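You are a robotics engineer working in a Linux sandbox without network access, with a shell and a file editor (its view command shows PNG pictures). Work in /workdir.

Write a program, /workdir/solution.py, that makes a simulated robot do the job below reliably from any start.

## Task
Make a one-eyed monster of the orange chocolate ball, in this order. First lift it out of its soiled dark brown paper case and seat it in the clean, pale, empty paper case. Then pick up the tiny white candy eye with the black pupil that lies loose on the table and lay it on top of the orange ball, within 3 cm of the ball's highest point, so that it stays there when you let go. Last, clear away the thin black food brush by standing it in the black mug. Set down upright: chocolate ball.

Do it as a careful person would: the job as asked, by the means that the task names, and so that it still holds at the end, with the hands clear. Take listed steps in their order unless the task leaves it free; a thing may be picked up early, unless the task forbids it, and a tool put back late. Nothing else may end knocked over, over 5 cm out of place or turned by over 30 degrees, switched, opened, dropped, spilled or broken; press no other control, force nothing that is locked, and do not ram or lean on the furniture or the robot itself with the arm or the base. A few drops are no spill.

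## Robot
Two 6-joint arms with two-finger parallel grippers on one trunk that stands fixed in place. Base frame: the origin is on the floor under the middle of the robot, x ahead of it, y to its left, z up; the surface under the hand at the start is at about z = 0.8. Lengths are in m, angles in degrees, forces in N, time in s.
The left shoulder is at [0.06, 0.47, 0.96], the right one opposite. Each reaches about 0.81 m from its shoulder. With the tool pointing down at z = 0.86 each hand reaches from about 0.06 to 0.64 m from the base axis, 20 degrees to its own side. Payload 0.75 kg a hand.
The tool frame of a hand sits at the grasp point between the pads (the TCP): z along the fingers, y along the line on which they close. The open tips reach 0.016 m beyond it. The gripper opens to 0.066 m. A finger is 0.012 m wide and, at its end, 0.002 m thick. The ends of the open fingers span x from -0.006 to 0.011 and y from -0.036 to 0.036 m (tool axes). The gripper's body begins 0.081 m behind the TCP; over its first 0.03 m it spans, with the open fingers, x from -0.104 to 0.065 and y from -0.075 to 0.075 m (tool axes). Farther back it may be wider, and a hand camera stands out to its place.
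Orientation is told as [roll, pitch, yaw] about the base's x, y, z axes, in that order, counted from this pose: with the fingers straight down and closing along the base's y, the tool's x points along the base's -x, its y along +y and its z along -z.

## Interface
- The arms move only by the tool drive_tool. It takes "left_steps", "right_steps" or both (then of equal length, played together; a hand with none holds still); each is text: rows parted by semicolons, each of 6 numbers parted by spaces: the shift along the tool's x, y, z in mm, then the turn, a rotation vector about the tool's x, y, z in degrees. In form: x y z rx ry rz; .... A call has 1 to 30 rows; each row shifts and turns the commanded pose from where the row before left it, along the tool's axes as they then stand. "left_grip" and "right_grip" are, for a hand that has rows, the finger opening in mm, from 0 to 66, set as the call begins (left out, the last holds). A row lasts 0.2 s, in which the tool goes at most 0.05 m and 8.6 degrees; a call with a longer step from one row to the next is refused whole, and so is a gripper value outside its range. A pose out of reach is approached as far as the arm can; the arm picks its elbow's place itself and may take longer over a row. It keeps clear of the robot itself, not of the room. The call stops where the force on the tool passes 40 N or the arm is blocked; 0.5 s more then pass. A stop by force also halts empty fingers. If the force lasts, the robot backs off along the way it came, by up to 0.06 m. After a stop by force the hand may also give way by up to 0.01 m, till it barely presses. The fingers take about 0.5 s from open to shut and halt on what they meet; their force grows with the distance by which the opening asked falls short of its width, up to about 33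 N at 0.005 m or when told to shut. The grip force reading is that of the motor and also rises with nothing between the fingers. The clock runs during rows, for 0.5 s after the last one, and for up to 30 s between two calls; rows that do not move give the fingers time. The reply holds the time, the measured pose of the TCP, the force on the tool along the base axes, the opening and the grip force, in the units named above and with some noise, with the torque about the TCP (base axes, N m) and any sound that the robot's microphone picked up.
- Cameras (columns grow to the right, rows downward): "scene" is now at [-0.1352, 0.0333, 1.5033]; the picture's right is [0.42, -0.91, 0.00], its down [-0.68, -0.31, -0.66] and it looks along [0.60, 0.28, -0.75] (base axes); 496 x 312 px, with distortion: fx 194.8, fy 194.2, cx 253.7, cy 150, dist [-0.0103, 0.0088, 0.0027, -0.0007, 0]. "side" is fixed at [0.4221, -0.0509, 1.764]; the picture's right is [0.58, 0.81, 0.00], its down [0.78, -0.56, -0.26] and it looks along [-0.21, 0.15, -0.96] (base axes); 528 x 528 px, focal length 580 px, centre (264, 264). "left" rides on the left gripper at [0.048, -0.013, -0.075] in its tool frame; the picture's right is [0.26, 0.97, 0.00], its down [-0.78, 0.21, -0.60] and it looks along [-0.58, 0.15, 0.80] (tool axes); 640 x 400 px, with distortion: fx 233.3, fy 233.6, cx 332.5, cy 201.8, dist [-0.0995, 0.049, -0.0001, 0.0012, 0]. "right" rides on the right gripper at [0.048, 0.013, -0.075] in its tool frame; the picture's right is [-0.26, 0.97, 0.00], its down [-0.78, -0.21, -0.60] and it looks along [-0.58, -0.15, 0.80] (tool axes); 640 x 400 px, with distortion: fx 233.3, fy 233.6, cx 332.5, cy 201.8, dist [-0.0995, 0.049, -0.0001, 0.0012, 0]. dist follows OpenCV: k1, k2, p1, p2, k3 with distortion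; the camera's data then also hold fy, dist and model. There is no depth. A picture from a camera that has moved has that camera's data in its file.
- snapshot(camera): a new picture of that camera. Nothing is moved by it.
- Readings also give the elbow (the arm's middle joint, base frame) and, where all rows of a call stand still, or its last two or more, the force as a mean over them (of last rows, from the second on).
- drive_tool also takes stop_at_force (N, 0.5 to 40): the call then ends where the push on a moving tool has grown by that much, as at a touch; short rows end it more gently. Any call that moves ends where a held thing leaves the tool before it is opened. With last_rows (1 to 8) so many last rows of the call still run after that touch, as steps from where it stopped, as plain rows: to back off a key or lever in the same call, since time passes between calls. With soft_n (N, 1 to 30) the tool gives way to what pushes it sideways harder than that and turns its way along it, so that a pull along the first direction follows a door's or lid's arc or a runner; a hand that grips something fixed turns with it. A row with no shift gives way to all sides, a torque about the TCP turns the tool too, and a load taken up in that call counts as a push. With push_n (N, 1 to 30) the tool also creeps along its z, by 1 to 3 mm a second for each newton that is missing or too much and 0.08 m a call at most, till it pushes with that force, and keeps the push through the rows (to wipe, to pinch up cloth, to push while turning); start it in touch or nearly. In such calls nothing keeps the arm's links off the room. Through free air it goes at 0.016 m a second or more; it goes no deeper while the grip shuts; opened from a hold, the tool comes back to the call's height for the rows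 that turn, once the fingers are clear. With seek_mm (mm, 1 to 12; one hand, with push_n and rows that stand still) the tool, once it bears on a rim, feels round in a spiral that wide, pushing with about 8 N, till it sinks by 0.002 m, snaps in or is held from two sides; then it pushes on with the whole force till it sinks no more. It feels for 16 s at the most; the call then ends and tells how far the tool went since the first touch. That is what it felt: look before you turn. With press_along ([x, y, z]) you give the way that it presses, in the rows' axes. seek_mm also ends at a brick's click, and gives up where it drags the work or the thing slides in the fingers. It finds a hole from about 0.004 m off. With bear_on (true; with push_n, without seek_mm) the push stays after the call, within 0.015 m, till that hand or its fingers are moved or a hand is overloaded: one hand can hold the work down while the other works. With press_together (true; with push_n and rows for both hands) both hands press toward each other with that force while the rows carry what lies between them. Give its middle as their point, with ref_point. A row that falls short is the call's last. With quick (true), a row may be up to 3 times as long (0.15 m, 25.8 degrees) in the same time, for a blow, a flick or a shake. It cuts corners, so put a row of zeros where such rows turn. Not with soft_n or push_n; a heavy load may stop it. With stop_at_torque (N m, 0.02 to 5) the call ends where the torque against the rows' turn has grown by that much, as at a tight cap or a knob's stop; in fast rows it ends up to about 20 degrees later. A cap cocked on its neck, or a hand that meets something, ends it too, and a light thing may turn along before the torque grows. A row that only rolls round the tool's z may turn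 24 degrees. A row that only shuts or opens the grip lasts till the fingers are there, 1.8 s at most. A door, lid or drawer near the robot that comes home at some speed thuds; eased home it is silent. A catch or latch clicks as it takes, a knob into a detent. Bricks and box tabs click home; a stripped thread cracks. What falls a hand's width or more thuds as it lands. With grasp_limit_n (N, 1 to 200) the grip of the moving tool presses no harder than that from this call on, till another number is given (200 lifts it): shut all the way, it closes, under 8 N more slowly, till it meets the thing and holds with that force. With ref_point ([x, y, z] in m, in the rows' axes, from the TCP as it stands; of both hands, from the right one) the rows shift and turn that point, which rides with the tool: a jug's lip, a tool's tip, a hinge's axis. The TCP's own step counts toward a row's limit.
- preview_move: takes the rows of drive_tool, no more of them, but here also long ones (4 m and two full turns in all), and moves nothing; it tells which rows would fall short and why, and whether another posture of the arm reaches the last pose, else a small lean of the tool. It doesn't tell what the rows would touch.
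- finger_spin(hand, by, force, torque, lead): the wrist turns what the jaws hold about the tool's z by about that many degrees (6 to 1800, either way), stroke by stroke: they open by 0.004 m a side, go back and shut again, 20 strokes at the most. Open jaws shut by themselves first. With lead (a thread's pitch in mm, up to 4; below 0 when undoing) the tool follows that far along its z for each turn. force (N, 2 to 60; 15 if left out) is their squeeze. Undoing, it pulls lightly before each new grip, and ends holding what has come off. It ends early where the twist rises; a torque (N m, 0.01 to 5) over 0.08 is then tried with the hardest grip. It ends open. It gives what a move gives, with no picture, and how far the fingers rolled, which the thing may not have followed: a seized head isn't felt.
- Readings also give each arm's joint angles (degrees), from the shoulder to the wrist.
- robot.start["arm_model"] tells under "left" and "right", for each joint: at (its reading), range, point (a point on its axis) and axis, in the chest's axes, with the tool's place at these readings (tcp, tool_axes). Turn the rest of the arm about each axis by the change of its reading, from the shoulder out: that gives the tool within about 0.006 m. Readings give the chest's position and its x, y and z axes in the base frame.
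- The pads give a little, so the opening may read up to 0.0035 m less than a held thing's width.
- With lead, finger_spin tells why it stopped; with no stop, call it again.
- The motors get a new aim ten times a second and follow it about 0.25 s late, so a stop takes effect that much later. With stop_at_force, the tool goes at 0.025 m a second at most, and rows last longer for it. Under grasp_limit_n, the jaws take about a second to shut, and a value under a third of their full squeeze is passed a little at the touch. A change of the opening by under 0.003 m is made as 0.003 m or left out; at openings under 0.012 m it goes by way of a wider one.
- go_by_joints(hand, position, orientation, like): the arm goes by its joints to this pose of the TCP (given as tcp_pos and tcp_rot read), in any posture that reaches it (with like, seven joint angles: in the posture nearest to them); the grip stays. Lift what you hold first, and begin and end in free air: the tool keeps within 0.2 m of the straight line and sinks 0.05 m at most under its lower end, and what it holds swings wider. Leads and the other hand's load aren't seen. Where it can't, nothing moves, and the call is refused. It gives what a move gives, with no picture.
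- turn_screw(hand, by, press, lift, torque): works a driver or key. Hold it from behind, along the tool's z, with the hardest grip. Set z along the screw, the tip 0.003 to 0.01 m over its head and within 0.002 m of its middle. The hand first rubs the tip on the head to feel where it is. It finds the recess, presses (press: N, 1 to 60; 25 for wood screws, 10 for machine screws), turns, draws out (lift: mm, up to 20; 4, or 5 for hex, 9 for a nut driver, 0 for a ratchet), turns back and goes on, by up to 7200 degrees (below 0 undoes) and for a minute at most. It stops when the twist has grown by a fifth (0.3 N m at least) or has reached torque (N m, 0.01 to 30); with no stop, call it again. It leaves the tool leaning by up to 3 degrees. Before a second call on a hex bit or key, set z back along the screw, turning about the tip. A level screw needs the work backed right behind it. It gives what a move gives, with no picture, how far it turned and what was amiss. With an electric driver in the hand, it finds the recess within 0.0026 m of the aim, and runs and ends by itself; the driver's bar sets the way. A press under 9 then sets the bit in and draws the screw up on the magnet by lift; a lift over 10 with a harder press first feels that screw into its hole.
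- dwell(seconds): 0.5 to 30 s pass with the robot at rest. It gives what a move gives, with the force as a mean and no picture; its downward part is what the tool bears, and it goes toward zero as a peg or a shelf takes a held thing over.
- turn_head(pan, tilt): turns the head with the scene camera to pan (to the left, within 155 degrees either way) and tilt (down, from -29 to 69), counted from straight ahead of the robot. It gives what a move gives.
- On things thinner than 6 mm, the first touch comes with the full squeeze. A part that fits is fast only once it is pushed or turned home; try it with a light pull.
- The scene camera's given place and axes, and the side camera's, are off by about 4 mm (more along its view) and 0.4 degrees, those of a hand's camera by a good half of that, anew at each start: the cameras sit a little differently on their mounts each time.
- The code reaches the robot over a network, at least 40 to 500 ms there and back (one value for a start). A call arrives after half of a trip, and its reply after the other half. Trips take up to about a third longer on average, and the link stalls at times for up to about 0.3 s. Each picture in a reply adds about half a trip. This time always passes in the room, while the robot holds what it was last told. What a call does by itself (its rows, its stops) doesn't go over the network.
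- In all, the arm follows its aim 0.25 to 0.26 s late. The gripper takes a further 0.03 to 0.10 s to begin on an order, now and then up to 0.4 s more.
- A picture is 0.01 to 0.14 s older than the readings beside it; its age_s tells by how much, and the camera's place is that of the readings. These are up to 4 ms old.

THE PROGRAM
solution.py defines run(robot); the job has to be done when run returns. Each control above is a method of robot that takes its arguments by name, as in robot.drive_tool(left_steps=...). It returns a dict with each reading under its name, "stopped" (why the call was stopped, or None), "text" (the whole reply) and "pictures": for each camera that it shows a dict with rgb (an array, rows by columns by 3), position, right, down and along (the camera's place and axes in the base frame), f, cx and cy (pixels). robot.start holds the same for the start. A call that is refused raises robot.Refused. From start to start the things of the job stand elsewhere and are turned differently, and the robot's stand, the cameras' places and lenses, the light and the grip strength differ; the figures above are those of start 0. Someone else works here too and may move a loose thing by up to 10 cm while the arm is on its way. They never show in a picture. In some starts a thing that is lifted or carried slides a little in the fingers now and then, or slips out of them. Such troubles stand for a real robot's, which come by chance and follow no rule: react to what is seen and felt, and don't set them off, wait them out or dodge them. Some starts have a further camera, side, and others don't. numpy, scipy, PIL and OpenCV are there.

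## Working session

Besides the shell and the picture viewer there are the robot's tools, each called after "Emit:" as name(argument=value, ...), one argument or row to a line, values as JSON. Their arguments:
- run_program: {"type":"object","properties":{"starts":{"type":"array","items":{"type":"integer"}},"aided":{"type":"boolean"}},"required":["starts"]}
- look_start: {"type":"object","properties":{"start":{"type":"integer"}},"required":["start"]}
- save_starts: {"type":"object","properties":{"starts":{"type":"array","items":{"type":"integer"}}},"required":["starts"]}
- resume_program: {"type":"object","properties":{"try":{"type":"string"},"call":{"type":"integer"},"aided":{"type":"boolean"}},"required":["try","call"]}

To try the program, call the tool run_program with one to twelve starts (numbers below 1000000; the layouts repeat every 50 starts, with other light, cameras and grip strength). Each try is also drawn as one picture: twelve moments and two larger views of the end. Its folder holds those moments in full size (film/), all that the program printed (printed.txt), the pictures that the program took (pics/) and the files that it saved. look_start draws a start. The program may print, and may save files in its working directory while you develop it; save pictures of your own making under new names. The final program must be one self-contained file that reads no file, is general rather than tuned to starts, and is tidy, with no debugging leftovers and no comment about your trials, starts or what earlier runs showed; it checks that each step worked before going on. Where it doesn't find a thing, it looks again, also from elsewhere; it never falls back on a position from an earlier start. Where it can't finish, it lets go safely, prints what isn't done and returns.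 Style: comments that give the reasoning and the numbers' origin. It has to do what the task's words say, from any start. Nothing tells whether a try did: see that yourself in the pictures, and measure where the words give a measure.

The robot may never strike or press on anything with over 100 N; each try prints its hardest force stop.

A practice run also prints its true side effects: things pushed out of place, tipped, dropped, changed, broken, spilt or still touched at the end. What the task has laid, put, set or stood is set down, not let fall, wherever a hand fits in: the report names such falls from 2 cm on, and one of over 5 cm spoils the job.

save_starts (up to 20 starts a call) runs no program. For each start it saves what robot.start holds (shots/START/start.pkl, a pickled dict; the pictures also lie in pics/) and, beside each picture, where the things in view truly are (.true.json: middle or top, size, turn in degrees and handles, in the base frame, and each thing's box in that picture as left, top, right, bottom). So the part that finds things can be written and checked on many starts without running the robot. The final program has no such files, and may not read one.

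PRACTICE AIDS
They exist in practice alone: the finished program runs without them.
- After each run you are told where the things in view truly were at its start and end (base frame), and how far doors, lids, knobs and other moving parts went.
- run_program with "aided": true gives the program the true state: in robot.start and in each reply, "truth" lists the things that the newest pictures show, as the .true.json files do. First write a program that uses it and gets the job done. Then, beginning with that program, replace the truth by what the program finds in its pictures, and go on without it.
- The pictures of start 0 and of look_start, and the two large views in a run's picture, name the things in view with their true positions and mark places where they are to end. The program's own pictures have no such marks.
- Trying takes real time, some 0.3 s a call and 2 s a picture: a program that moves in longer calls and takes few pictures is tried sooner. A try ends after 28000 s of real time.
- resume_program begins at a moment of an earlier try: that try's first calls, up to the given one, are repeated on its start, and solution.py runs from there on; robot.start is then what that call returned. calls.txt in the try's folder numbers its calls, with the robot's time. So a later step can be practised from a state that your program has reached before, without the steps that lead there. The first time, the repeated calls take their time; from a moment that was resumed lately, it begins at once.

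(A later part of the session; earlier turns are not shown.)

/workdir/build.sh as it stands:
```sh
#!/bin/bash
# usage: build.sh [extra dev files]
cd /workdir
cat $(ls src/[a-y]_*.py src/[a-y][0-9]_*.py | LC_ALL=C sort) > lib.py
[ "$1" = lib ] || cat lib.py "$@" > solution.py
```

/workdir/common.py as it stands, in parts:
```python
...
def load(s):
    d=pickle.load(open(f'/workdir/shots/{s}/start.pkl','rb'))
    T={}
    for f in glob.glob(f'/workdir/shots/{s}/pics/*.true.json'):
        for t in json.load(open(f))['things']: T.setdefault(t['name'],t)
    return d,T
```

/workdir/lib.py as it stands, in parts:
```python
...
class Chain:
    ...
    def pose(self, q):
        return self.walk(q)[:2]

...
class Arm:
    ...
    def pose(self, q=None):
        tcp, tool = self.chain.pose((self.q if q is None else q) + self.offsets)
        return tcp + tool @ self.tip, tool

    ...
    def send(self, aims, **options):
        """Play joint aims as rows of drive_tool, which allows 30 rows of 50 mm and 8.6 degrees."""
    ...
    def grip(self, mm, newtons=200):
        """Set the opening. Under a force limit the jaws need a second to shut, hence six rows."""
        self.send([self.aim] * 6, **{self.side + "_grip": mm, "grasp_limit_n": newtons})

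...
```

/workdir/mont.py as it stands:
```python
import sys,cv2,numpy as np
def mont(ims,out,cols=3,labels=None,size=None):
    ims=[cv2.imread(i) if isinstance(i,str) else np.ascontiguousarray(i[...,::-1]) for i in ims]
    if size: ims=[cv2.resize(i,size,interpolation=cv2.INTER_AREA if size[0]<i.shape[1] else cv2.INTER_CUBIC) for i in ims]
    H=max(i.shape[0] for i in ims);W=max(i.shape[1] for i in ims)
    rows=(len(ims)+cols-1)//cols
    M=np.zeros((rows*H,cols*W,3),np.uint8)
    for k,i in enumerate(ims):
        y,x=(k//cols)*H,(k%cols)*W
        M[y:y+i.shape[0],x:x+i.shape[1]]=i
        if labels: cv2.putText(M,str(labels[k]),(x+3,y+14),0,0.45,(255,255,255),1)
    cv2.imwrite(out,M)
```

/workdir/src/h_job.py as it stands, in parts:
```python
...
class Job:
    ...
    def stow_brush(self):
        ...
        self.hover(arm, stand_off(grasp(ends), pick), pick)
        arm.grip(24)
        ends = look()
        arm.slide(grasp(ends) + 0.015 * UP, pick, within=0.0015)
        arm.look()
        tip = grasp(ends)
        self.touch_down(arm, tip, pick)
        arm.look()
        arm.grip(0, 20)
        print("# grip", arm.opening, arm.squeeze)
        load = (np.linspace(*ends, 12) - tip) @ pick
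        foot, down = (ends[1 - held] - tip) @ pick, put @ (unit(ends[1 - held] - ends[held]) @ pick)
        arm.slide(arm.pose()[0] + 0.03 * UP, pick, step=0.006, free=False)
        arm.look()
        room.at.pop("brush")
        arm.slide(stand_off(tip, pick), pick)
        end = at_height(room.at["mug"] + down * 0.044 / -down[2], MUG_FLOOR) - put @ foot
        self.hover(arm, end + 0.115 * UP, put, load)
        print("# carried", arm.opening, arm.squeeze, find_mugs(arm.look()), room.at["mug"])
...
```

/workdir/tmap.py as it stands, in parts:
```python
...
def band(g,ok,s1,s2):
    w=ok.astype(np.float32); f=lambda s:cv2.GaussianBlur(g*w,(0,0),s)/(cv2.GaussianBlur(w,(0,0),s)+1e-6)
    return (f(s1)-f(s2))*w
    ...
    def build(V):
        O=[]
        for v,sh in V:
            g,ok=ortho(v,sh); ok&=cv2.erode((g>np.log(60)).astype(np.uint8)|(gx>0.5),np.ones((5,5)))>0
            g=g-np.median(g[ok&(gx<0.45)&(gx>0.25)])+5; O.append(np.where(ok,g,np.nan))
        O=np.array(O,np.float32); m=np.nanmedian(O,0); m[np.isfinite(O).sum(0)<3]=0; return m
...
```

```bash
cd /workdir && cat offl.py lg.py pm.py t16.py; ls runs; ls runs/008_start8; cat runs/008_start8/out.txt; cat runs/008_start8/printed.txt | tail -30
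```

```text
import pickle,os,numpy as np,cv2,glob,importlib
os.system('/workdir/build.sh lib')
import lib
from lib import *
from mont import mont
np.set_printoptions(precision=2,suppress=True,linewidth=200)
def views_of(run,ncal=None):
    start,log=pickle.load(open(f'/workdir/runs/{run}/log.pkl','rb'))
    ncal=ncal or (6 if run[:3]=="006" else 7)
    class R:
        def snapshot(s,camera): return s.cur
    R=R();R.start=start
    arms={h:Arm(R,h) for h in ['left','right']}
    V=[]
    for n,(name,kw,r) in enumerate(log):
        if not isinstance(r,dict): continue
        if name=='snapshot':
            R.cur=r; c=kw['camera']
            if c in arms: v=arms[c].look()
            else: v=View(r['pictures'][c]); v.arm=None
            v.cam=c; v.n=n+1; v.truth={t['name']:t for t in r.get('truth',[])}; V.append(v)
        elif 't' in r:
            for a in arms.values(): a.take(r)
    f=f'/workdir/runs/{run}/cal.pkl'
    if os.path.exists(f):
        for h,c in pickle.load(open(f,'rb')).items(): a=arms[h]; a.offsets,a.tip,a.lens_place,a.lens_axes=c
    else:
        cal=[]
        for h,a in arms.items():
            own=[v for v in V if v.cam==h][:ncal]; calibrate_mount(a,own); cal+=own
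        calibrate_joints(list(arms.values()),cal)
        pickle.dump({h:(a.offsets,a.tip,a.lens_place,a.lens_axes) for h,a in arms.items()},open(f,'wb'))
    for v in V:
        if v.arm: v.arm.mount(v,v.q); v.arm.mask_fingers(v)
    return V,arms,start
def truth(s):
    from common import load
    return load(s)[1]
def show(v):
    im=v.rgb.copy(); im[v.free==0]=im[v.free==0]*0.6+[0,0,70]; return im.astype(np.uint8)
import pickle,sys,numpy as np
np.set_printoptions(precision=1,suppress=True,linewidth=200)
start,log=pickle.load(open(f'runs/{sys.argv[1]}/log.pkl','rb'))
a=int(sys.argv[2]) if len(sys.argv)>2 else 0; b=int(sys.argv[3]) if len(sys.argv)>3 else 9999
last={}
names=['chocolate bomb','paper case','candy eye','food brush','mug','soiled paper case']
for n,(name,kw,r) in enumerate([('start',{},start)]+log):
    if not isinstance(r,dict): print(n,name,'REFUSED',r); continue
    ch=''
    for t in r.get('truth',[]):
        if t['name'] in names:
            c=np.r_[np.array(t['centre'])*1000,t['yaw'],t['tilt']]
            if t['name'] in last and np.abs(c-last[t['name']]).max()>0.5: ch+=' %s%s'%(t['name'][:9],c.astype(int))
            last[t['name']]=c
    if not a<=n<=b: continue
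    if name=='snapshot':
        if ch: print(n,'  snap',ch)
        continue
    h='left' if 'left_steps' in kw or kw.get('hand')=='left' else 'right'
    if 't' in r: print(n,'%.1f'%r['t'],h[0],kw.get(h+'_steps','').count(';')+1,np.array(r[h+'_tcp_pos'])*1000,'F',np.array(r[h+'_contact_force']),'o %.1f'%(r[h+'_opening']*1000),r[h+'_finger_force'],kw.get(h+'_grip',''),(r['stopped'] or '')[:60],ch,r.get('sound',''))
import sys,glob
from mont import mont
run=sys.argv[1]; a,b=int(sys.argv[2]),int(sys.argv[3]); cols=int(sys.argv[4]) if len(sys.argv)>4 else 3
fs=[f for f in sorted(glob.glob(f'runs/{run}/pics/*.png')) if f.split('/')[-1][:3].isdigit() and a<=int(f.split('/')[-1][:3])<=b]
w=int(sys.argv[5]) if len(sys.argv)>5 else 480
mont(fs,'pics/a.png',cols,labels=[f.split('/')[-1][:-4] for f in fs],size=(w,w*5//8))
from offl import *
from t10 import OFF
def hide(v,b):
    w=b-v.place; e=unit(np.cross(w,UP)); f=unit(np.cross(w,e)); c=circle(40)
    P=v.place+unit(w)+np.tan(np.arcsin(BALL_R/np.linalg.norm(w))+0.012)*(c[:,:1]*e+c[:,1:2]*f)
    cv2.fillPoly(v.free,[v.pixels(P).astype(np.int32)],0)
def teeth(v,m,N=48,reach=0.012,step=0.0007,radii=(0.037,0.0385)):
    d=np.arange(-reach,reach+1e-6,step); C=m+np.stack(np.meshgrid(d,d,[0],indexing='ij'),-1)[:,:,0]
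    out=circle(4*N); L=np.log(v.rgb@np.float32([0,1,1.5])+10); S=0
    for r in radii:
        P=C[:,:,None]+r*out; px=v.pixels(P); g=sample(L,px); ok=v.shows(P)
        # per tooth complex amplitude
        z=uniform_filter1d(g*np.tile([1,0,-1,0],N),8,axis=-1,mode='wrap')+1j*uniform_filter1d(g*np.tile([0,1,0,-1],N),8,axis=-1,mode='wrap')
        ok=uniform_filter1d(ok*1.0,8,axis=-1,mode='wrap')>0.99
        S=S+(ok*z/(np.abs(z)+0.015)).mean(-1)
    S=np.abs(S)/len(radii); i=np.unravel_index(S.argmax(),S.shape)
    return S[i],C[i],S,ok[i].mean()
if __name__=='__main__':
  ims=[]
  for s in [1,3,8,26]:
    V,arms,start=views_of(f'006_start{s}'); v=V[20]; m=find_cases(v)[0][1]
    print(s,[(N,'%.2f'%t[0],(t[1]-m)[:2]*1000) for N in (44,46,47,48,49,50) for t in [teeth(v,m,N,0.003,0.0005)]])
  for run,n,m in [('008_start3',50,[.39474,.07538,.829]),('008_start3',54,[.39474,.07538,.829]),('008_start8',49,[.3968,-.01668,.829]),('008_start8',52,[.3968,-.01668,.829])]:
    V,arms,start=views_of(run); v=[v for v in V if v.n==n][0]; hide(v,find_balls(v)[0][1]); m=np.array(m)
    s,c,S,ok=teeth(v,m); print(run,n,s,ok,(c-m)*1000)
    p,o=v.plan(v.rgb,level_grid(around(m,0.06),CASE_Z,0.0004)); p[~o]*=.4; cv2.circle(p,(150,150),96,(0,255,0),1)
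    ims+=[np.clip(p*1.3,0,255).astype(np.uint8),np.repeat(np.clip(S/s*255,0,255).astype(np.uint8)[...,None],3,2)]
  mont(ims,'pics/a.png',4,size=(300,300))
003_start0
004_start0
005_start1
005_start26
005_start3
005_start8
006_start1
006_start26
006_start3
006_start8
007_start3
008_start3
008_start8
cal.pkl
calls.txt
film
film.png
log.pkl
out.txt
pics
printed.txt
solution.py
# cal 0.0007352330629359262
# found {'ball': array([ 0.43, -0.14,  0.83]), 'clean case': array([ 0.4 , -0.02,  0.83]), 'mug': array([0.41, 0.19, 0.9 ]), 'eye': array([ 0.3 , -0.14,  0.8 ]), 'brush': array([[ 0.31,  0.05,  0.8 ],
       [ 0.27, -0.1 ,  0.8 ]]), 'soiled case': array([ 0.43, -0.14,  0.83])} [0 0 0 0 0 0 0 0 0 0 0 0 0 0 0 0 0 0 0 0 0 0 0 0 0 0 1 1 0 0 0 0 0 0 0 0]
# plan right 10 0.9 1.0 1.0
# measure clean case 0.7916666666666666 [396.8  -16.68 829.  ] [0.58 0.17 0.  ]
# measure ball 0.7416666666666667 [ 430.44 -139.46  832.68] [ 0.72  0.37 -0.32]
# measure ball 0.7583333333333333 [ 430.43 -139.54  833.39] [-0.01 -0.08  0.71]
# above [ 0.5   0.15 17.78]
# down [-0.78  0.46  0.65]
# measure ball 0.6916666666666667 [ 430.21 -139.    833.8 ] [-0.23  0.54  0.41]
# grip 0.0627 7.0 [-0.94  0.63  0.15]
# measure ball 0.7 [ 430.04 -138.48  833.31] [-0.17  0.52 -0.49]
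# measure ball 0.6083333333333333 [ 430.23 -138.72  875.25] [ 0.19 -0.24 41.94]
# lifted 0.0627 6.7 [ 0.37 -0.07 -6.11]
# measure ball 0.6083333333333333 [397.81 -16.28 874.01] [ 1.02  0.4  45.01]
# carried 0.0627 6.7 [ 0.89 -0.03 -3.59] []
# touch 0.002 [-0.63  0.99  0.05]
# measure ball 0.775 [395.01 -15.94 832.81] [ -2.81   0.33 -41.2 ]
# plan right 10 0.9 1.0 1.0
# measure eye 0.48225150883197787 [ 299.03 -142.52  804.  ] [ 0.84 -0.23 -0.  ]
# measure eye 0.33371816217899325 [ 298.83 -142.07  804.  ] [-0.2   0.45  0.  ]
# touch 0.002 [ 0.03 -0.08  0.09]
# measure eye 0.30798405408859253 [ 298.94 -142.07  804.  ] [ 0.11 -0.01  0.  ]
# eye in hand [ 1.73 -0.03 -3.41]
# grip 0.0127 4.1 [ 0.7  -0.15 -0.  ]
# lifted 0.0096 6.4
# measure ball 0.7083333333333334 [394.89 -16.41 832.77] [-0.11 -0.47 -0.03]
# touch 0.002 [-1.01 -1.2  -1.19]
# touch 0.004 [ 0.28  0.58 -0.5 ]
# eye on ball [(np.float64(0.3251474303007126), array([-2.09, -1.1 , 36.  ]))]
# plan left 0.85 0 1 20 -75
# measure brush 0.06400000000000006 [[ 305.53   47.49  803.  ]
 [ 265.18 -100.09  803.  ]] [[-1.5  -2.8   0.  ]
 [-1.36 -2.84  0.  ]]
# touch 0.002 [-1.06  0.15  2.86]
stow_brush the left arm was stopped: stopped in row 1 (left hand): the force on the tool passed its limit at 40 N (the readings are from after the stop); the commanded pose is now the measured one
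       [ 0.27, -0.1 ,  0.8 ]]), 'soiled case': array([ 0.43, -0.14,  0.83])} [0 0 0 0 0 0 0 0 0 0 0 0 0 0 0 0 0 0 0 0 0 0 0 0 0 0 1 1 0 0 0 0 0 0 0 0]
 [ 265.18 -100.09  803.  ]] [[-1.5  -2.8   0.  ]
 [-1.36 -2.84  0.  ]]
stow_brush the left arm was stopped: stopped in row 1 (left hand): the force on the tool passed its limit at 40 N (the readings are from after the stop); the commanded pose is now the measured one
```

View /workdir/start0/pics/000_side.png

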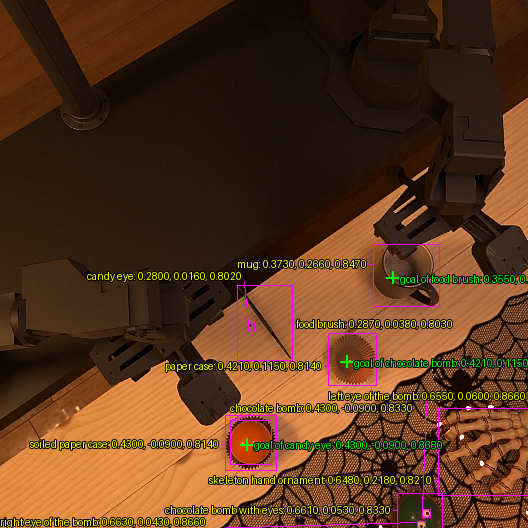

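```bash
cd /workdir && python lg.py 008_start8 34 200; tail -5 runs/008_start8/calls.txt | cut -c1-400; cat shots/0/pics/000_side.true.json | python -m json.tool | head -150
```

```text
34 79.7 r 19 [383.9 -34.6 917. ] F [-11.1 -16.7   0. ] o 66.0 0.0    
36 82.4 r 8 [ 413.1 -154.4  913.4] F [12.7 12.2 -0.9] o 66.0 0.0    
38 85.1 r 8 [ 431.6 -140.3  865.4] F [-12.  -10.7   1.9] o 66.0 0.1    
39 86.6 r 4 [ 432.2 -139.9  863.5] F [-9.6 -9.4  2.8] o 66.0 0.0    
41 88.5 r 4 [ 432.3 -139.3  861.6] F [-12.5 -11.6   0.7] o 66.0 0.1    
42 90.8 r 8 [ 431.1 -139.   844.5] F [2.  1.6 6.4] o 66.0 0.0    chocolate[ 429 -140  833  -90    0] soiled pa[ 430 -140  815  -90    0] 
44 93.5 r 6 [ 430.9 -138.8  844. ] F [2.6 1.4 7.5] o 62.7 7.0 0   chocolate[ 429 -139  833  -90    0] soiled pa[ 430 -140  814  -90    0] 
46 96.8 r 11 [ 431.  -139.   885.9] F [  0.    0.8 -10.5] o 62.7 6.7    chocolate[ 430 -140  875  -90    0] 
48 100.7 r 14 [399.1 -16.2 887.5] F [-10.  -14.7  -1.3] o 62.7 6.7    chocolate[398 -17 874 -78   0] 
50 102.9 r 5 [397.6 -16.3 868.2] F [2.1 3.1 5. ] o 62.7 6.7    chocolate[396 -17 855 -78   0] 
51 104.4 r 4 [397.3 -16.2 866.3] F [2.7 2.3 4.6] o 62.7 6.5    chocolate[396 -17 853 -78   0] 
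53 107.0 r 8 [397.4 -15.7 846.6] F [1.8 1.8 7.8] o 62.7 7.0    chocolate[396 -16 833 -78   0] 
55 109.2 r 6 [397.1 -16.7 843.6] F [3.9 4.  4.5] o 65.8 0.1 66   chocolate[395 -16 833 -78   1] paper cas[396 -17 815 -96   1] 
56 111.7 r 9 [395.8 -17.8 862.4] F [-0.1  1.9 -9.3] o 66.0 0.0    chocolate[395 -17 833 -77   0] paper cas[396 -17 814 -96   0] 
57 114.2 r 9 [384.8 -33.8 920.9] F [13.9 19.1 -1.5] o 66.0 0.0    
59 118.8 r 14 [ 285.7 -158.5  897.6] F [10.1 13.2 -1.3] o 66.0 0.1    
60 121.0 r 6 [ 285.7 -159.   897.2] F [ 7.4  7.8 -6.2] o 24.0 0.2 24   
62 123.8 r 9 [ 299.9 -141.8  829.4] F [ -8.2 -10.2   3.9] o 24.0 0.1    
64 125.7 r 4 [ 301.  -140.9  825.5] F [-5.1 -7.2  4.7] o 24.0 0.0    
65 127.2 r 4 [ 299.7 -139.6  825.7] F [-6.3 -7.6  1.7] o 24.0 0.0    
66 128.8 r 4 [ 298.3 -142.8  823.4] F [-1.7 -0.8  1.8] o 24.0 0.0    
67 130.2 r 4 [ 300.9 -141.9  825.6] F [ 0.9  0.5 -8.9] o 24.0 0.1    
68 132.2 r 6 [ 300.1 -141.6  817.4] F [ 0.6 -1.   9.1] o 23.8 0.1    
70 139.2 r 6 [ 300.8 -141.7  817.3] F [ 1.9 -0.1 11.9] o 12.7 4.1 0   
72 141.8 r 8 [ 298.8 -141.5  836.9] F [ -1.4  -0.6 -10. ] o 9.6 6.4    candy eye[ 297 -143  822   12    2] 
74 144.7 r 9 [ 287.2 -159.2  895.5] F [ 8.4 12.2 -4.5] o 9.6 6.0    candy eye[ 285 -161  881   12    3] 
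75 148.5 r 15 [381.9 -35.4 956. ] F [-14.8 -18.   -5.7] o 9.6 5.8    candy eye[380 -37 941  12   2] 
77 151.4 r 9 [396.1 -14.7 893.2] F [-12.7 -18.1  -0.1] o 9.6 6.5    candy eye[394 -17 878  12   2] 
78 152.9 r 4 [397.9 -15.1 893.2] F [12.6 17.5  0. ] o 9.6 6.2    candy eye[396 -17 878  12   2] 
79 154.5 r 4 [397.8 -15.3 893.3] F [11.  14.8 -0.9] o 9.6 6.2    
80 156.0 r 4 [397.4 -15.6 893. ] F [13.7 16.4 -2.6] o 9.6 6.1    candy eye[395 -18 878  12   2] 
81   snap  candy eye[395 -18 877  12   2]
82 158.3 r 6 [395.6 -16.9 881.3] F [5.  5.2 9.2] o 9.5 5.9    chocolate[395 -16 833 -77   0] candy eye[393 -19 866  13   5] 
83 159.8 r 4 [396.9 -15.2 882. ] F [-12.9 -15.9   2. ] o 9.6 6.3    chocolate[396 -15 833 -77   1] paper cas[396 -16 814 -96   0] candy eye[395 -17 867  13   6] 
85 162.3 r 6 [397.2 -13.8 880.9] F [-0.8 -1.3  4. ] o 23.6 0.0 24   chocolate[396 -15 833 -77   0] paper cas[397 -16 814 -96   0] candy eye[393 -19 867  13   9] 
87 165.1 r 9 [396.8 -15.3 899.3] F [ 0.2  0.2 -7. ] o 23.6 0.0    
88 167.6 r 9 [381.  -36.9 954.7] F [12.3 14.6 -0.5] o 23.6 0.0    
90 172.4 r 18 [ 299.1 -354.  1069. ] F [11.3  6.3  3.8] o 23.6 0.0    
91 176.8 l 18 [306.   45.8 890.3] F [-9.7 13.8  1.2] o 66.0 0.1    mug[382 109 847 -99   0] 
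92 178.9 l 6 [306.7  44.6 890.3] F [-10.7  14.1  -0.9] o 24.1 0.0 24   
94 182.0 l 9 [298.2  15.9 832. ] F [-8.5 16.   4. ] o 24.1 0.0    
95 183.5 l 4 [298.2  13.9 832.9] F [-1.5  3.9 -2.9] o 24.1 0.1    
97 185.9 l 7 [296.9  14.1 821.4] F [ 2.4  0.  14. ] o 24.6 1.5    
99 187.9 l 6 [295.1  13.6 821.6] F [ 3.3 -5.1  1.3] o 6.3 0.1 0 stopped in row 1 (left hand): the force on the tool passed i  food brus[ 285  -22  803 -105    0] 
95 183.5 s drive_tool
96 183.8 s snapshot
97 185.9 s drive_tool
98 186.1 s snapshot
99 187.9 s drive_tool
{
    "time_s": 0.0,
    "things": [
        {
            "name": "chocolate bomb",
            "centre": [
                0.43,
                -0.09,
                0.833
            ],
            "size": [
                0.064,
                0.064,
                0.064
            ],
            "yaw": -90.0,
            "tilt": 0,
            "foot_top_z": [
                0.801,
                0.865
            ],
            "box": [
                230,
                420,
                271,
                464
            ]
        },
        {
            "name": "paper case",
            "centre": [
                0.421,
                0.115,
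                0.814
            ],
            "size": [
                0.079,
                0.079,
                0.029
            ],
            "yaw": 43.0,
            "tilt": 0,
            "foot_top_z": [
                0.8,
                0.829
            ],
            "box": [
                328,
                333,
                376,
                385
            ]
        },
        {
            "name": "candy eye",
            "centre": [
                0.28,
                0.016,
                0.802
            ],
            "size": [
                0.011,
                0.01,
                0.004
            ],
            "yaw": 102.0,
            "tilt": 0,
            "foot_top_z": [
                0.8,
                0.804
            ],
            "box": [
                248,
                323,
                254,
                330
            ]
        },
        {
            "name": "food brush",
            "centre": [
                0.287,
                0.038,
                0.803
            ],
            "size": [
                0.153,
                0.007,
                0.006
            ],
            "yaw": -180.0,
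            "tilt": 0,
            "foot_top_z": [
                0.8,
                0.806
            ],
            "box": [
                237,
                285,
                292,
                360
            ]
        },
        {
            "name": "mug",
            "centre": [
                0.373,
                0.266,
                0.847
            ],
            "size": [
                0.116,
                0.078,
                0.095
            ],
            "yaw": 5.0,
            "tilt": 0,
            "foot_top_z": [
                0.8,
                0.895
            ],
            "handles": [
                [
                    0.426,
                    0.271,
                    0.855
                ]
            ],
            "box": [
                373,
                244,
                439,
                306
            ]
        },
        {
            "name": "soiled paper case",
            "centre": [
                0.43,
                -0.09,
                0.814
            ],
            "size": [
                0.079,
                0.079,
                0.029
            ],
            "yaw": -90.0,
            "tilt": 0,
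            "foot_top_z": [
```

```bash
cd /workdir && cat > src/z_dev.py <<'EOF'


RESUME = None
_run = run
def run(robot):
    import pickle, traceback, sys
    log, old, start = [], [], robot.start
    if RESUME:
        start, old = pickle.load(open('/workdir/runs/%s/log.pkl' % RESUME[0], 'rb'))
        old = old[:RESUME[1]]
    class W:
        Refused = robot.Refused
        def __getattr__(s, name):
            def call(**kw):
                if len(log) < len(old):
                    assert old[len(log)][0] == name, (len(log), name, old[len(log)][0])
                    log.append(old[len(log)]); return log[-1][2]
                try:
                    r = getattr(robot, name)(**kw)
                except robot.Refused as e:
                    log.append((name, kw, e.args)); raise
                log.append((name, kw, r)); return r
            return call
    W.start = start
    np.set_printoptions(precision=2, suppress=True, linewidth=200)
    class Out:
        fresh = True
        def write(s, t):
            if s.fresh and t.strip(): out.write('%3d ' % len(log))
            out.write(t); s.fresh = t.endswith('\n')
        def flush(s): pass
    out = open('out.txt', 'w'); so = sys.stdout; sys.stdout = Out()
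    try:
        _run(W())
    finally:
        sys.stdout = so; out.close()
        pickle.dump((start, log), open('log.pkl', 'wb'))
        print(''.join(l for l in open('out.txt') if l[4:5] != '#')[-700:])
EOF
cat > dev.sh <<'EOF'
#!/bin/bash
# dev.sh [try call]
cd /workdir; ./build.sh src/z_dev.py
[ -n "$1" ] && sed -i "s/^RESUME = None/RESUME = ('$1', $2)/" solution.py
python -c "import ast;ast.parse(open('solution.py').read())"
EOF
chmod +x dev.sh
python - <<'EOF'
import pickle,numpy as np
start,log=pickle.load(open('runs/008_start8/log.pkl','rb'))
for n in (95,97,99):
    print(n,log[n-1][1]); print(log[n-1][2]['text'])
EOF
python pm.py 008_start8 45 98 4 400
```

```text
95 {'left_steps': '-4.6954 2.5470 -10.5129 -0.9455 -0.7675 0.6007; -2.2318 -0.2166 -0.7736 -0.0457 -0.2582 -0.4532; 0.0000 0.0000 0.0000 0.0000 0.0000 0.0000; 0.0000 0.0000 0.0000 0.0000 0.0000 0.0000'}
t: 183.5
left_tcp_pos: [0.2982, 0.0139, 0.8329]
left_tcp_rot: [-1.1, -20.5, -102.3]
left_contact_force: [-1.5, 3.9, -2.9]
left_mean force: [-1.03, 3.48, -2.91]
left_wrist_torque: [0.22, 0.13, -0.18]
left_opening: 0.0241
left_finger_force: 0.1
left_joint angles: [56.6, 32.7, 0.0, 89.6, 21.5, 45.9, -59.5]
left_elbow: [0.177, 0.293, 1.18]
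right_tcp_pos: [0.2976, -0.3546, 1.0691]
right_tcp_rot: [0.9, -1.1, 2.8]
right_contact_force: [6.4, 3.0, 1.0]
right_mean force: [6.52, 3.45, 0.76]
right_wrist_torque: [0.06, -0.15, 0.01]
right_opening: 0.0236
right_finger_force: 0.0
right_joint angles: [25.6, -18.8, 0.0, 107.7, 0.4, 89.8, 22.8]
right_elbow: [0.0241, -0.4869, 1.263]
left joints allow a turn about the tool's z of: [110.0, -230.0]
chest position: [-0.0001, -0.0001, 0.96]
chest axes: [[1.0, 0.0, 0.0], [0.0, 1.0, 0.0], [0.0, 0.0, 1.0]]
head pan, tilt: [5.0, 51.9]
97 {'left_steps': '12.7357 -5.9439 14.4757 1.3629 1.6250 -0.6196; 1.3914 0.0223 3.8497 0.0390 0.0065 -0.3048; 1.4212 0.0105 3.8320 0.0340 0.0047 0.7277; 1.4212 -0.0046 3.8321 0.0333 0.0046 -0.3132; 1.4209 0.0049 3.8323 0.0337 0.0046 0.2500; 0.0000 0.0000 0.0000 0.0000 0.0000 0.0000; 0.0000 0.0000 0.0000 0.0000 0.0000 0.0000'}
t: 185.9
left_tcp_pos: [0.2969, 0.0141, 0.8214]
left_tcp_rot: [-1.3, -20.7, -102.2]
left_contact_force: [2.4, 0.0, 14.0]
left_mean force: [2.99, -1.24, 13.96]
left_wrist_torque: [0.57, 0.37, -0.28]
left_opening: 0.0246
left_finger_force: 1.5
left_joint angles: [56.6, 33.8, 0.0, 90.3, 22.5, 44.4, -60.5]
left_elbow: [0.1789, 0.289, 1.176]
right_tcp_pos: [0.2974, -0.3547, 1.0692]
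right_tcp_rot: [0.9, -1.1, 2.8]
right_contact_force: [5.6, 3.2, -0.2]
right_mean force: [6.08, 2.89, 0.02]
right_wrist_torque: [0.05, -0.13, 0.04]
right_opening: 0.0236
right_finger_force: 0.2
right_joint angles: [25.6, -18.9, 0.0, 107.7, 0.4, 89.8, 22.8]
right_elbow: [0.023, -0.488, 1.2629]
left joints allow a turn about the tool's z of: [110.0, -230.0]
chest position: [-0.0002, 0.0, 0.96]
chest axes: [[1.0, 0.0, 0.0002], [0.0, 1.0, -0.0002], [-0.0002, 0.0002, 1.0]]
head pan, tilt: [5.0, 51.9]
99 {'left_steps': '0.0000 0.0000 0.0000 0.0000 0.0000 0.0000; 0.0000 0.0000 0.0000 0.0000 0.0000 0.0000; 0.0000 0.0000 0.0000 0.0000 0.0000 0.0000; 0.0000 0.0000 0.0000 0.0000 0.0000 0.0000; 0.0000 0.0000 0.0000 0.0000 0.0000 0.0000; 0.0000 0.0000 0.0000 0.0000 0.0000 0.0000', 'left_grip': 0, 'grasp_limit_n': 20}
t: 187.9
left_tcp_pos: [0.2951, 0.0136, 0.8216]
left_tcp_rot: [-1.4, -20.8, -102.3]
left_contact_force: [3.3, -5.1, 1.3]
left_mean force: [-0.21, 3.59, 15.05]
left_wrist_torque: [0.23, 0.15, -0.12]
left_opening: 0.0063
left_finger_force: 0.1
left_joint angles: [56.7, 33.8, 0.0, 90.3, 22.7, 44.4, -60.7]
left_elbow: [0.1789, 0.289, 1.176]
right_tcp_pos: [0.2973, -0.3547, 1.0693]
right_tcp_rot: [1.0, -1.1, 2.7]
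right_contact_force: [-0.5, 0.1, -1.8]
right_mean force: [5.67, 2.66, 0.13]
right_wrist_torque: [0.03, -0.29, -0.05]
right_opening: 0.0236
right_finger_force: 0.0
right_joint angles: [25.5, -18.9, 0.0, 107.7, 0.5, 89.8, 22.7]
right_elbow: [0.023, -0.488, 1.2629]
left joints allow a turn about the tool's z of: [110.0, -230.0]
chest position: [-0.0001, -0.0001, 0.96]
chest axes: [[1.0, 0.0, 0.0], [0.0, 1.0, 0.0], [0.0, 0.0, 1.0]]
head pan, tilt: [5.0, 51.9]
stops so far: 1, the hardest at 40 N
stopped in row 1 (left hand): the force on the tool passed its limit at 40 N (the readings are from after the stop); the commanded pose is now the measured one
```

View /workdir/pics/a.png

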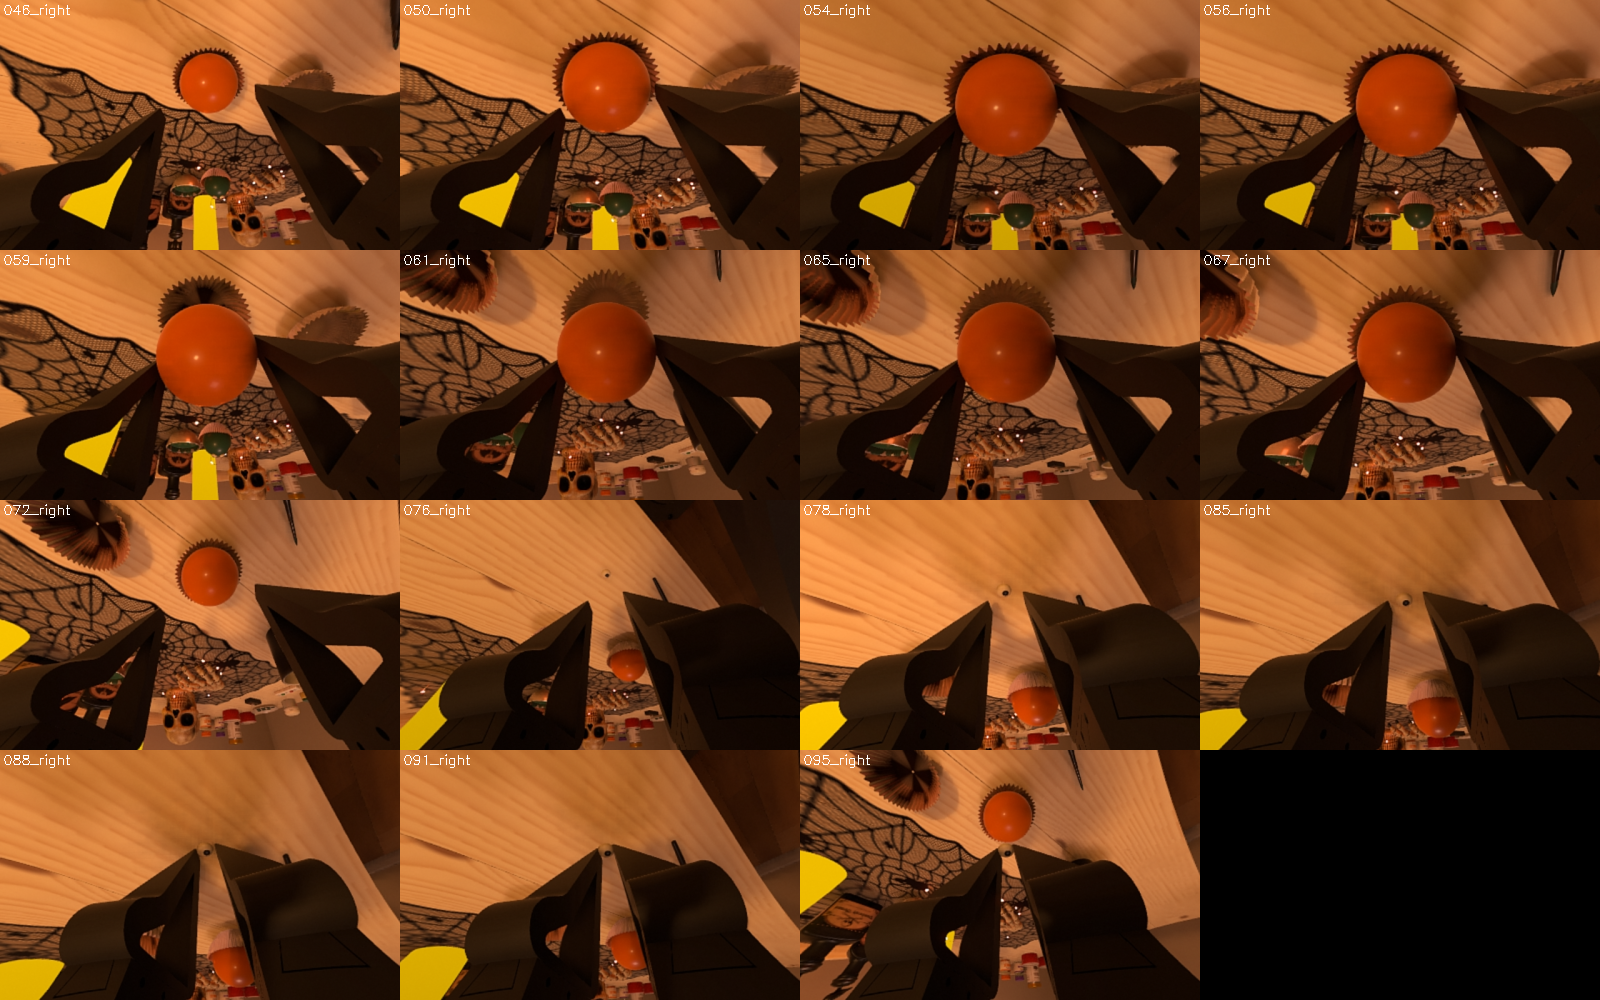

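```bash
cd /workdir && python - <<'EOF'
s=open('src/h_job.py').read()
s=s.replace('''        arm.grip(0, 20)
        print("# grip", arm.opening, arm.squeeze)
''','''        z0 = arm.pose()[0][2]
        print("# band", np.degrees(arm.band), np.degrees(arm.aim - arm.q))
        arm.send([arm.q + arm.band.mean(0)] * 3)
        print("# relaxed", 1000 * (arm.pose()[0] - tip), arm.opening, arm.squeeze)
        arm.grip(0, 20)
        print("# grip", arm.opening, arm.squeeze, 1000 * (arm.pose()[0] - tip))
''')
open('src/h_job.py','w').write(s)
EOF
./dev.sh 008_start8 98
```

```text
(no output)
```

Emit:
resume_program(
  try="008_start8",
  call=98,
  aided=true,
)

```text
start 8: the program ran to its end; ended at 235 s after 17 calls; force stops 0; side effects: none; picture: runs/009_start8/film.png
truly, at the start (base frame, m): chocolate bomb middle [0.43, -0.14, 0.833], turned -90.0 degrees; paper case middle [0.397, -0.017, 0.814], turned -96.0 degrees; candy eye middle [0.299, -0.144, 0.802], turned 12.0 degrees; food brush middle [0.287, -0.022, 0.803], turned -106.0 degrees; mug middle [0.403, 0.171, 0.847], turned -98.0 degrees; soiled paper case middle [0.43, -0.14, 0.814], turned -90.0 degrees; round piping nozzle middle [0.522, -0.444, 0.814], turned -4.0 degrees; short flameless candle middle [0.698, -0.238, 0.875], turned -50.0 degrees; right table drawer middle [0.471, -0.32, 0.683], slid to 0.0 (shut 0.0, open 0.36); grass piping nozzle middle [0.601, -0.444, 0.814], turned -177.0 degrees; round-tip piping bag middle [0.519, -0.538, 0.82]; right eye of the bomb middle [0.663, -0.007, 0.866], turned -116.0 degrees; left eye of the bomb middle [0.655, 0.01, 0.866], turned -79.0 degrees
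truly, at the end (base frame, m): chocolate bomb middle [0.396, -0.015, 0.833], turned -77.0 degrees; paper case middle [0.397, -0.016, 0.814], turned -96.0 degrees; candy eye middle [0.393, -0.019, 0.867], turned 13.0 degrees; food brush middle [0.449, 0.248, 0.803], turned -119.0 degrees; mug middle [0.382, 0.109, 0.847], turned -99.0 degrees; round piping nozzle middle [0.522, -0.444, 0.814], turned -4.0 degrees; soiled paper case middle [0.43, -0.14, 0.814], turned -90.0 degrees; remote off button middle [0.566, 0.52, 0.815], slid to -0.0 (shut 0.0, open 0.002); round-tip piping bag middle [0.519, -0.538, 0.82]; candle remote middle [0.58, 0.52, 0.807], turned -90.0 degrees; remote on button middle [0.601, 0.52, 0.815], slid to -0.0 (shut 0.0, open 0.002); grass piping nozzle middle [0.601, -0.444, 0.814], turned -177.0 degrees; sponge middle [0.545, 0.67, 0.816]; right table drawer middle [0.471, -0.32, 0.683], slid to 0.0 (shut 0.0, open 0.36); grass-tip piping bag middle [0.602, -0.538, 0.821]; left table drawer middle [0.471, 0.32, 0.683], slid to 0.0 (shut 0.0, open 0.36)
truly, parts that move: right table drawer slides from 0 (shut) to 360 (open) mm: 0 at the start, 0 to 0 on the way, 0 at the end; remote on button slides from 0 (shut) to 2 (open) mm: -0 at the start, -0 to -0 on the way, -0 at the end; left table drawer slides from 0 (shut) to 360 (open) mm: 0 at the start, 0 to 0 on the way, 0 at the end; remote off button slides from 0 (shut) to 2 (open) mm: -0 at the start, -0 to -0 on the way, -0 at the end
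       [ 0.27, -0.1 ,  0.8 ]]), 'soiled case': array([ 0.43, -0.14,  0.83])} [0 0 0 0 0 0 0 0 0 0 0 0 0 0 0 0 0 0 0 0 0 0 0 0 0 0 1 1 0 0 0 0 0 0 0 0]
 [ 265.18 -100.09  803.  ]] [[-1.5  -2.8   0.  ]
 [-1.36 -2.84  0.  ]]
 [ 0.12 -0.21  0.18  0.2   0.03  0.2 ]] [ 0.08  0.47 -0.01  0.13 -0.59 -0.3 ]
```

```bash
cd /workdir && tail -8 runs/009_start8/out.txt; python lg.py 009_start8 97 200; ls runs/009_start8/pics | tail -20
```

```text
 [-1.36 -2.84  0.  ]]
 97 # touch 0.002 [-1.06  0.15  2.86]
 98 # band [[-0.12 -1.56 -0.92 -0.2  -0.21 -0.2 ]
 [ 0.12 -0.21  0.18  0.2   0.03  0.2 ]] [ 0.08  0.47 -0.01  0.13 -0.59 -0.3 ]
 99 # relaxed [-1.28  0.43  2.87] 0.0241 0.1
100 # grip 0.0043 20.3 [-2.77  0.28  3.15]
105 # carried 0.0039 19.0 [] [0.41 0.19 0.9 ]
109 # in [-0.39 -0.46 -0.46]
97 185.9 l 7 [296.9  14.1 821.4] F [ 2.4  0.  14. ] o 24.6 1.5    
99 205.8 l 3 [296.7  14.4 821.4] F [-3.5  4.8 -0.3] o 24.1 0.1    
100 208.5 l 6 [295.2  14.2 821.7] F [-4.9  8.4 -0.2] o 4.3 20.3 0   food brus[ 284  -23  803 -105    1] 
101 211.0 l 9 [294.2  15.2 844.1] F [ 0.6 -0.8 -8. ] o 4.3 20.6    food brus[ 284  -22  825 -105    1] 
103 213.6 l 8 [303.6  43.2 882.6] F [ 11.  -16.6  -4.2] o 4.3 20.6    food brus[ 293    6  864 -105    1] 
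104 218.5 l 21 [ 411.4  199.4 1038.5] F [-8.8 11.1 -1.4] o 3.9 19.0    food brus[ 411  197  997 -115   69] 
107 222.3 l 12 [410.9 200.8 932.5] F [ 3.2 -5.3  6.1] o 3.9 18.8    food brus[ 411  199  891 -116   69] 
109 224.5 l 6 [411.4 200.8 921.4] F [ 2.7 -4.   6.4] o 3.9 19.3    food brus[ 412  199  880 -115   69] 
110 226.6 l 6 [411.1 201.4 920. ] F [ 2.7 -4.1  4.8] o 23.8 0.0 24   food brus[ 449  248  803 -119  120] 
112 229.4 l 9 [395.7 167.1 973.2] F [-10.6  19.9  -2.2] o 23.8 0.0    
114 234.6 l 21 [ 301.1  448.2 1070.6] F [12.7 -2.4  8.5] o 23.8 0.1    
121_left.json
121_left.png
127_left.json
127_left.png
131_left.json
131_left.png
132_scene.json
132_scene.png
134_left.json
134_left.png
137_left.json
137_left.png
139_left.json
139_left.png
142_scene.json
142_scene.png
```

View /workdir/runs/009_start8/film.png

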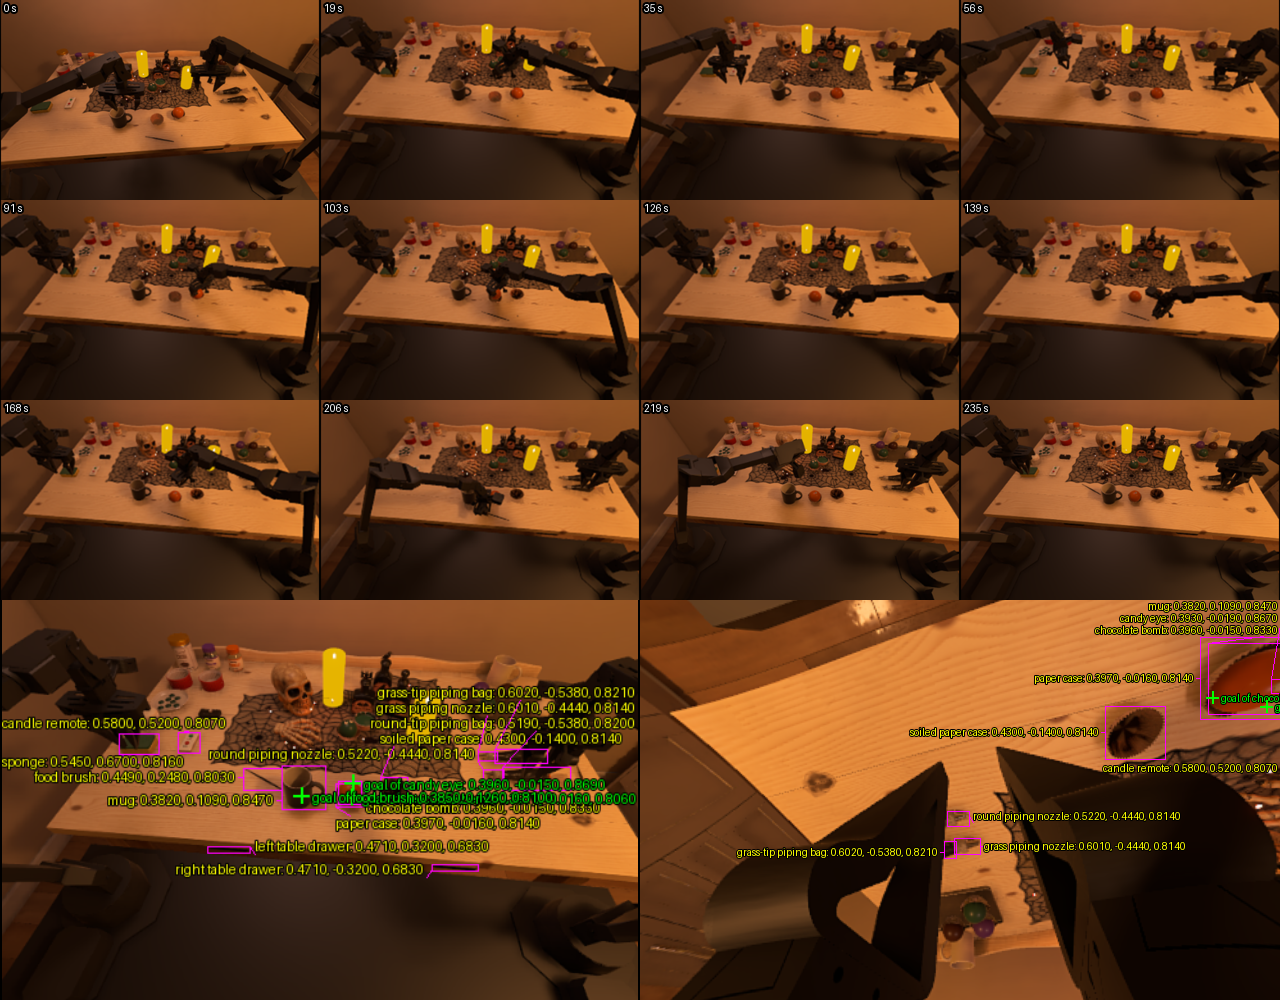

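```bash
cd /workdir && python pm.py 009_start8 113 142 3 520
```

```text
(no output)
```

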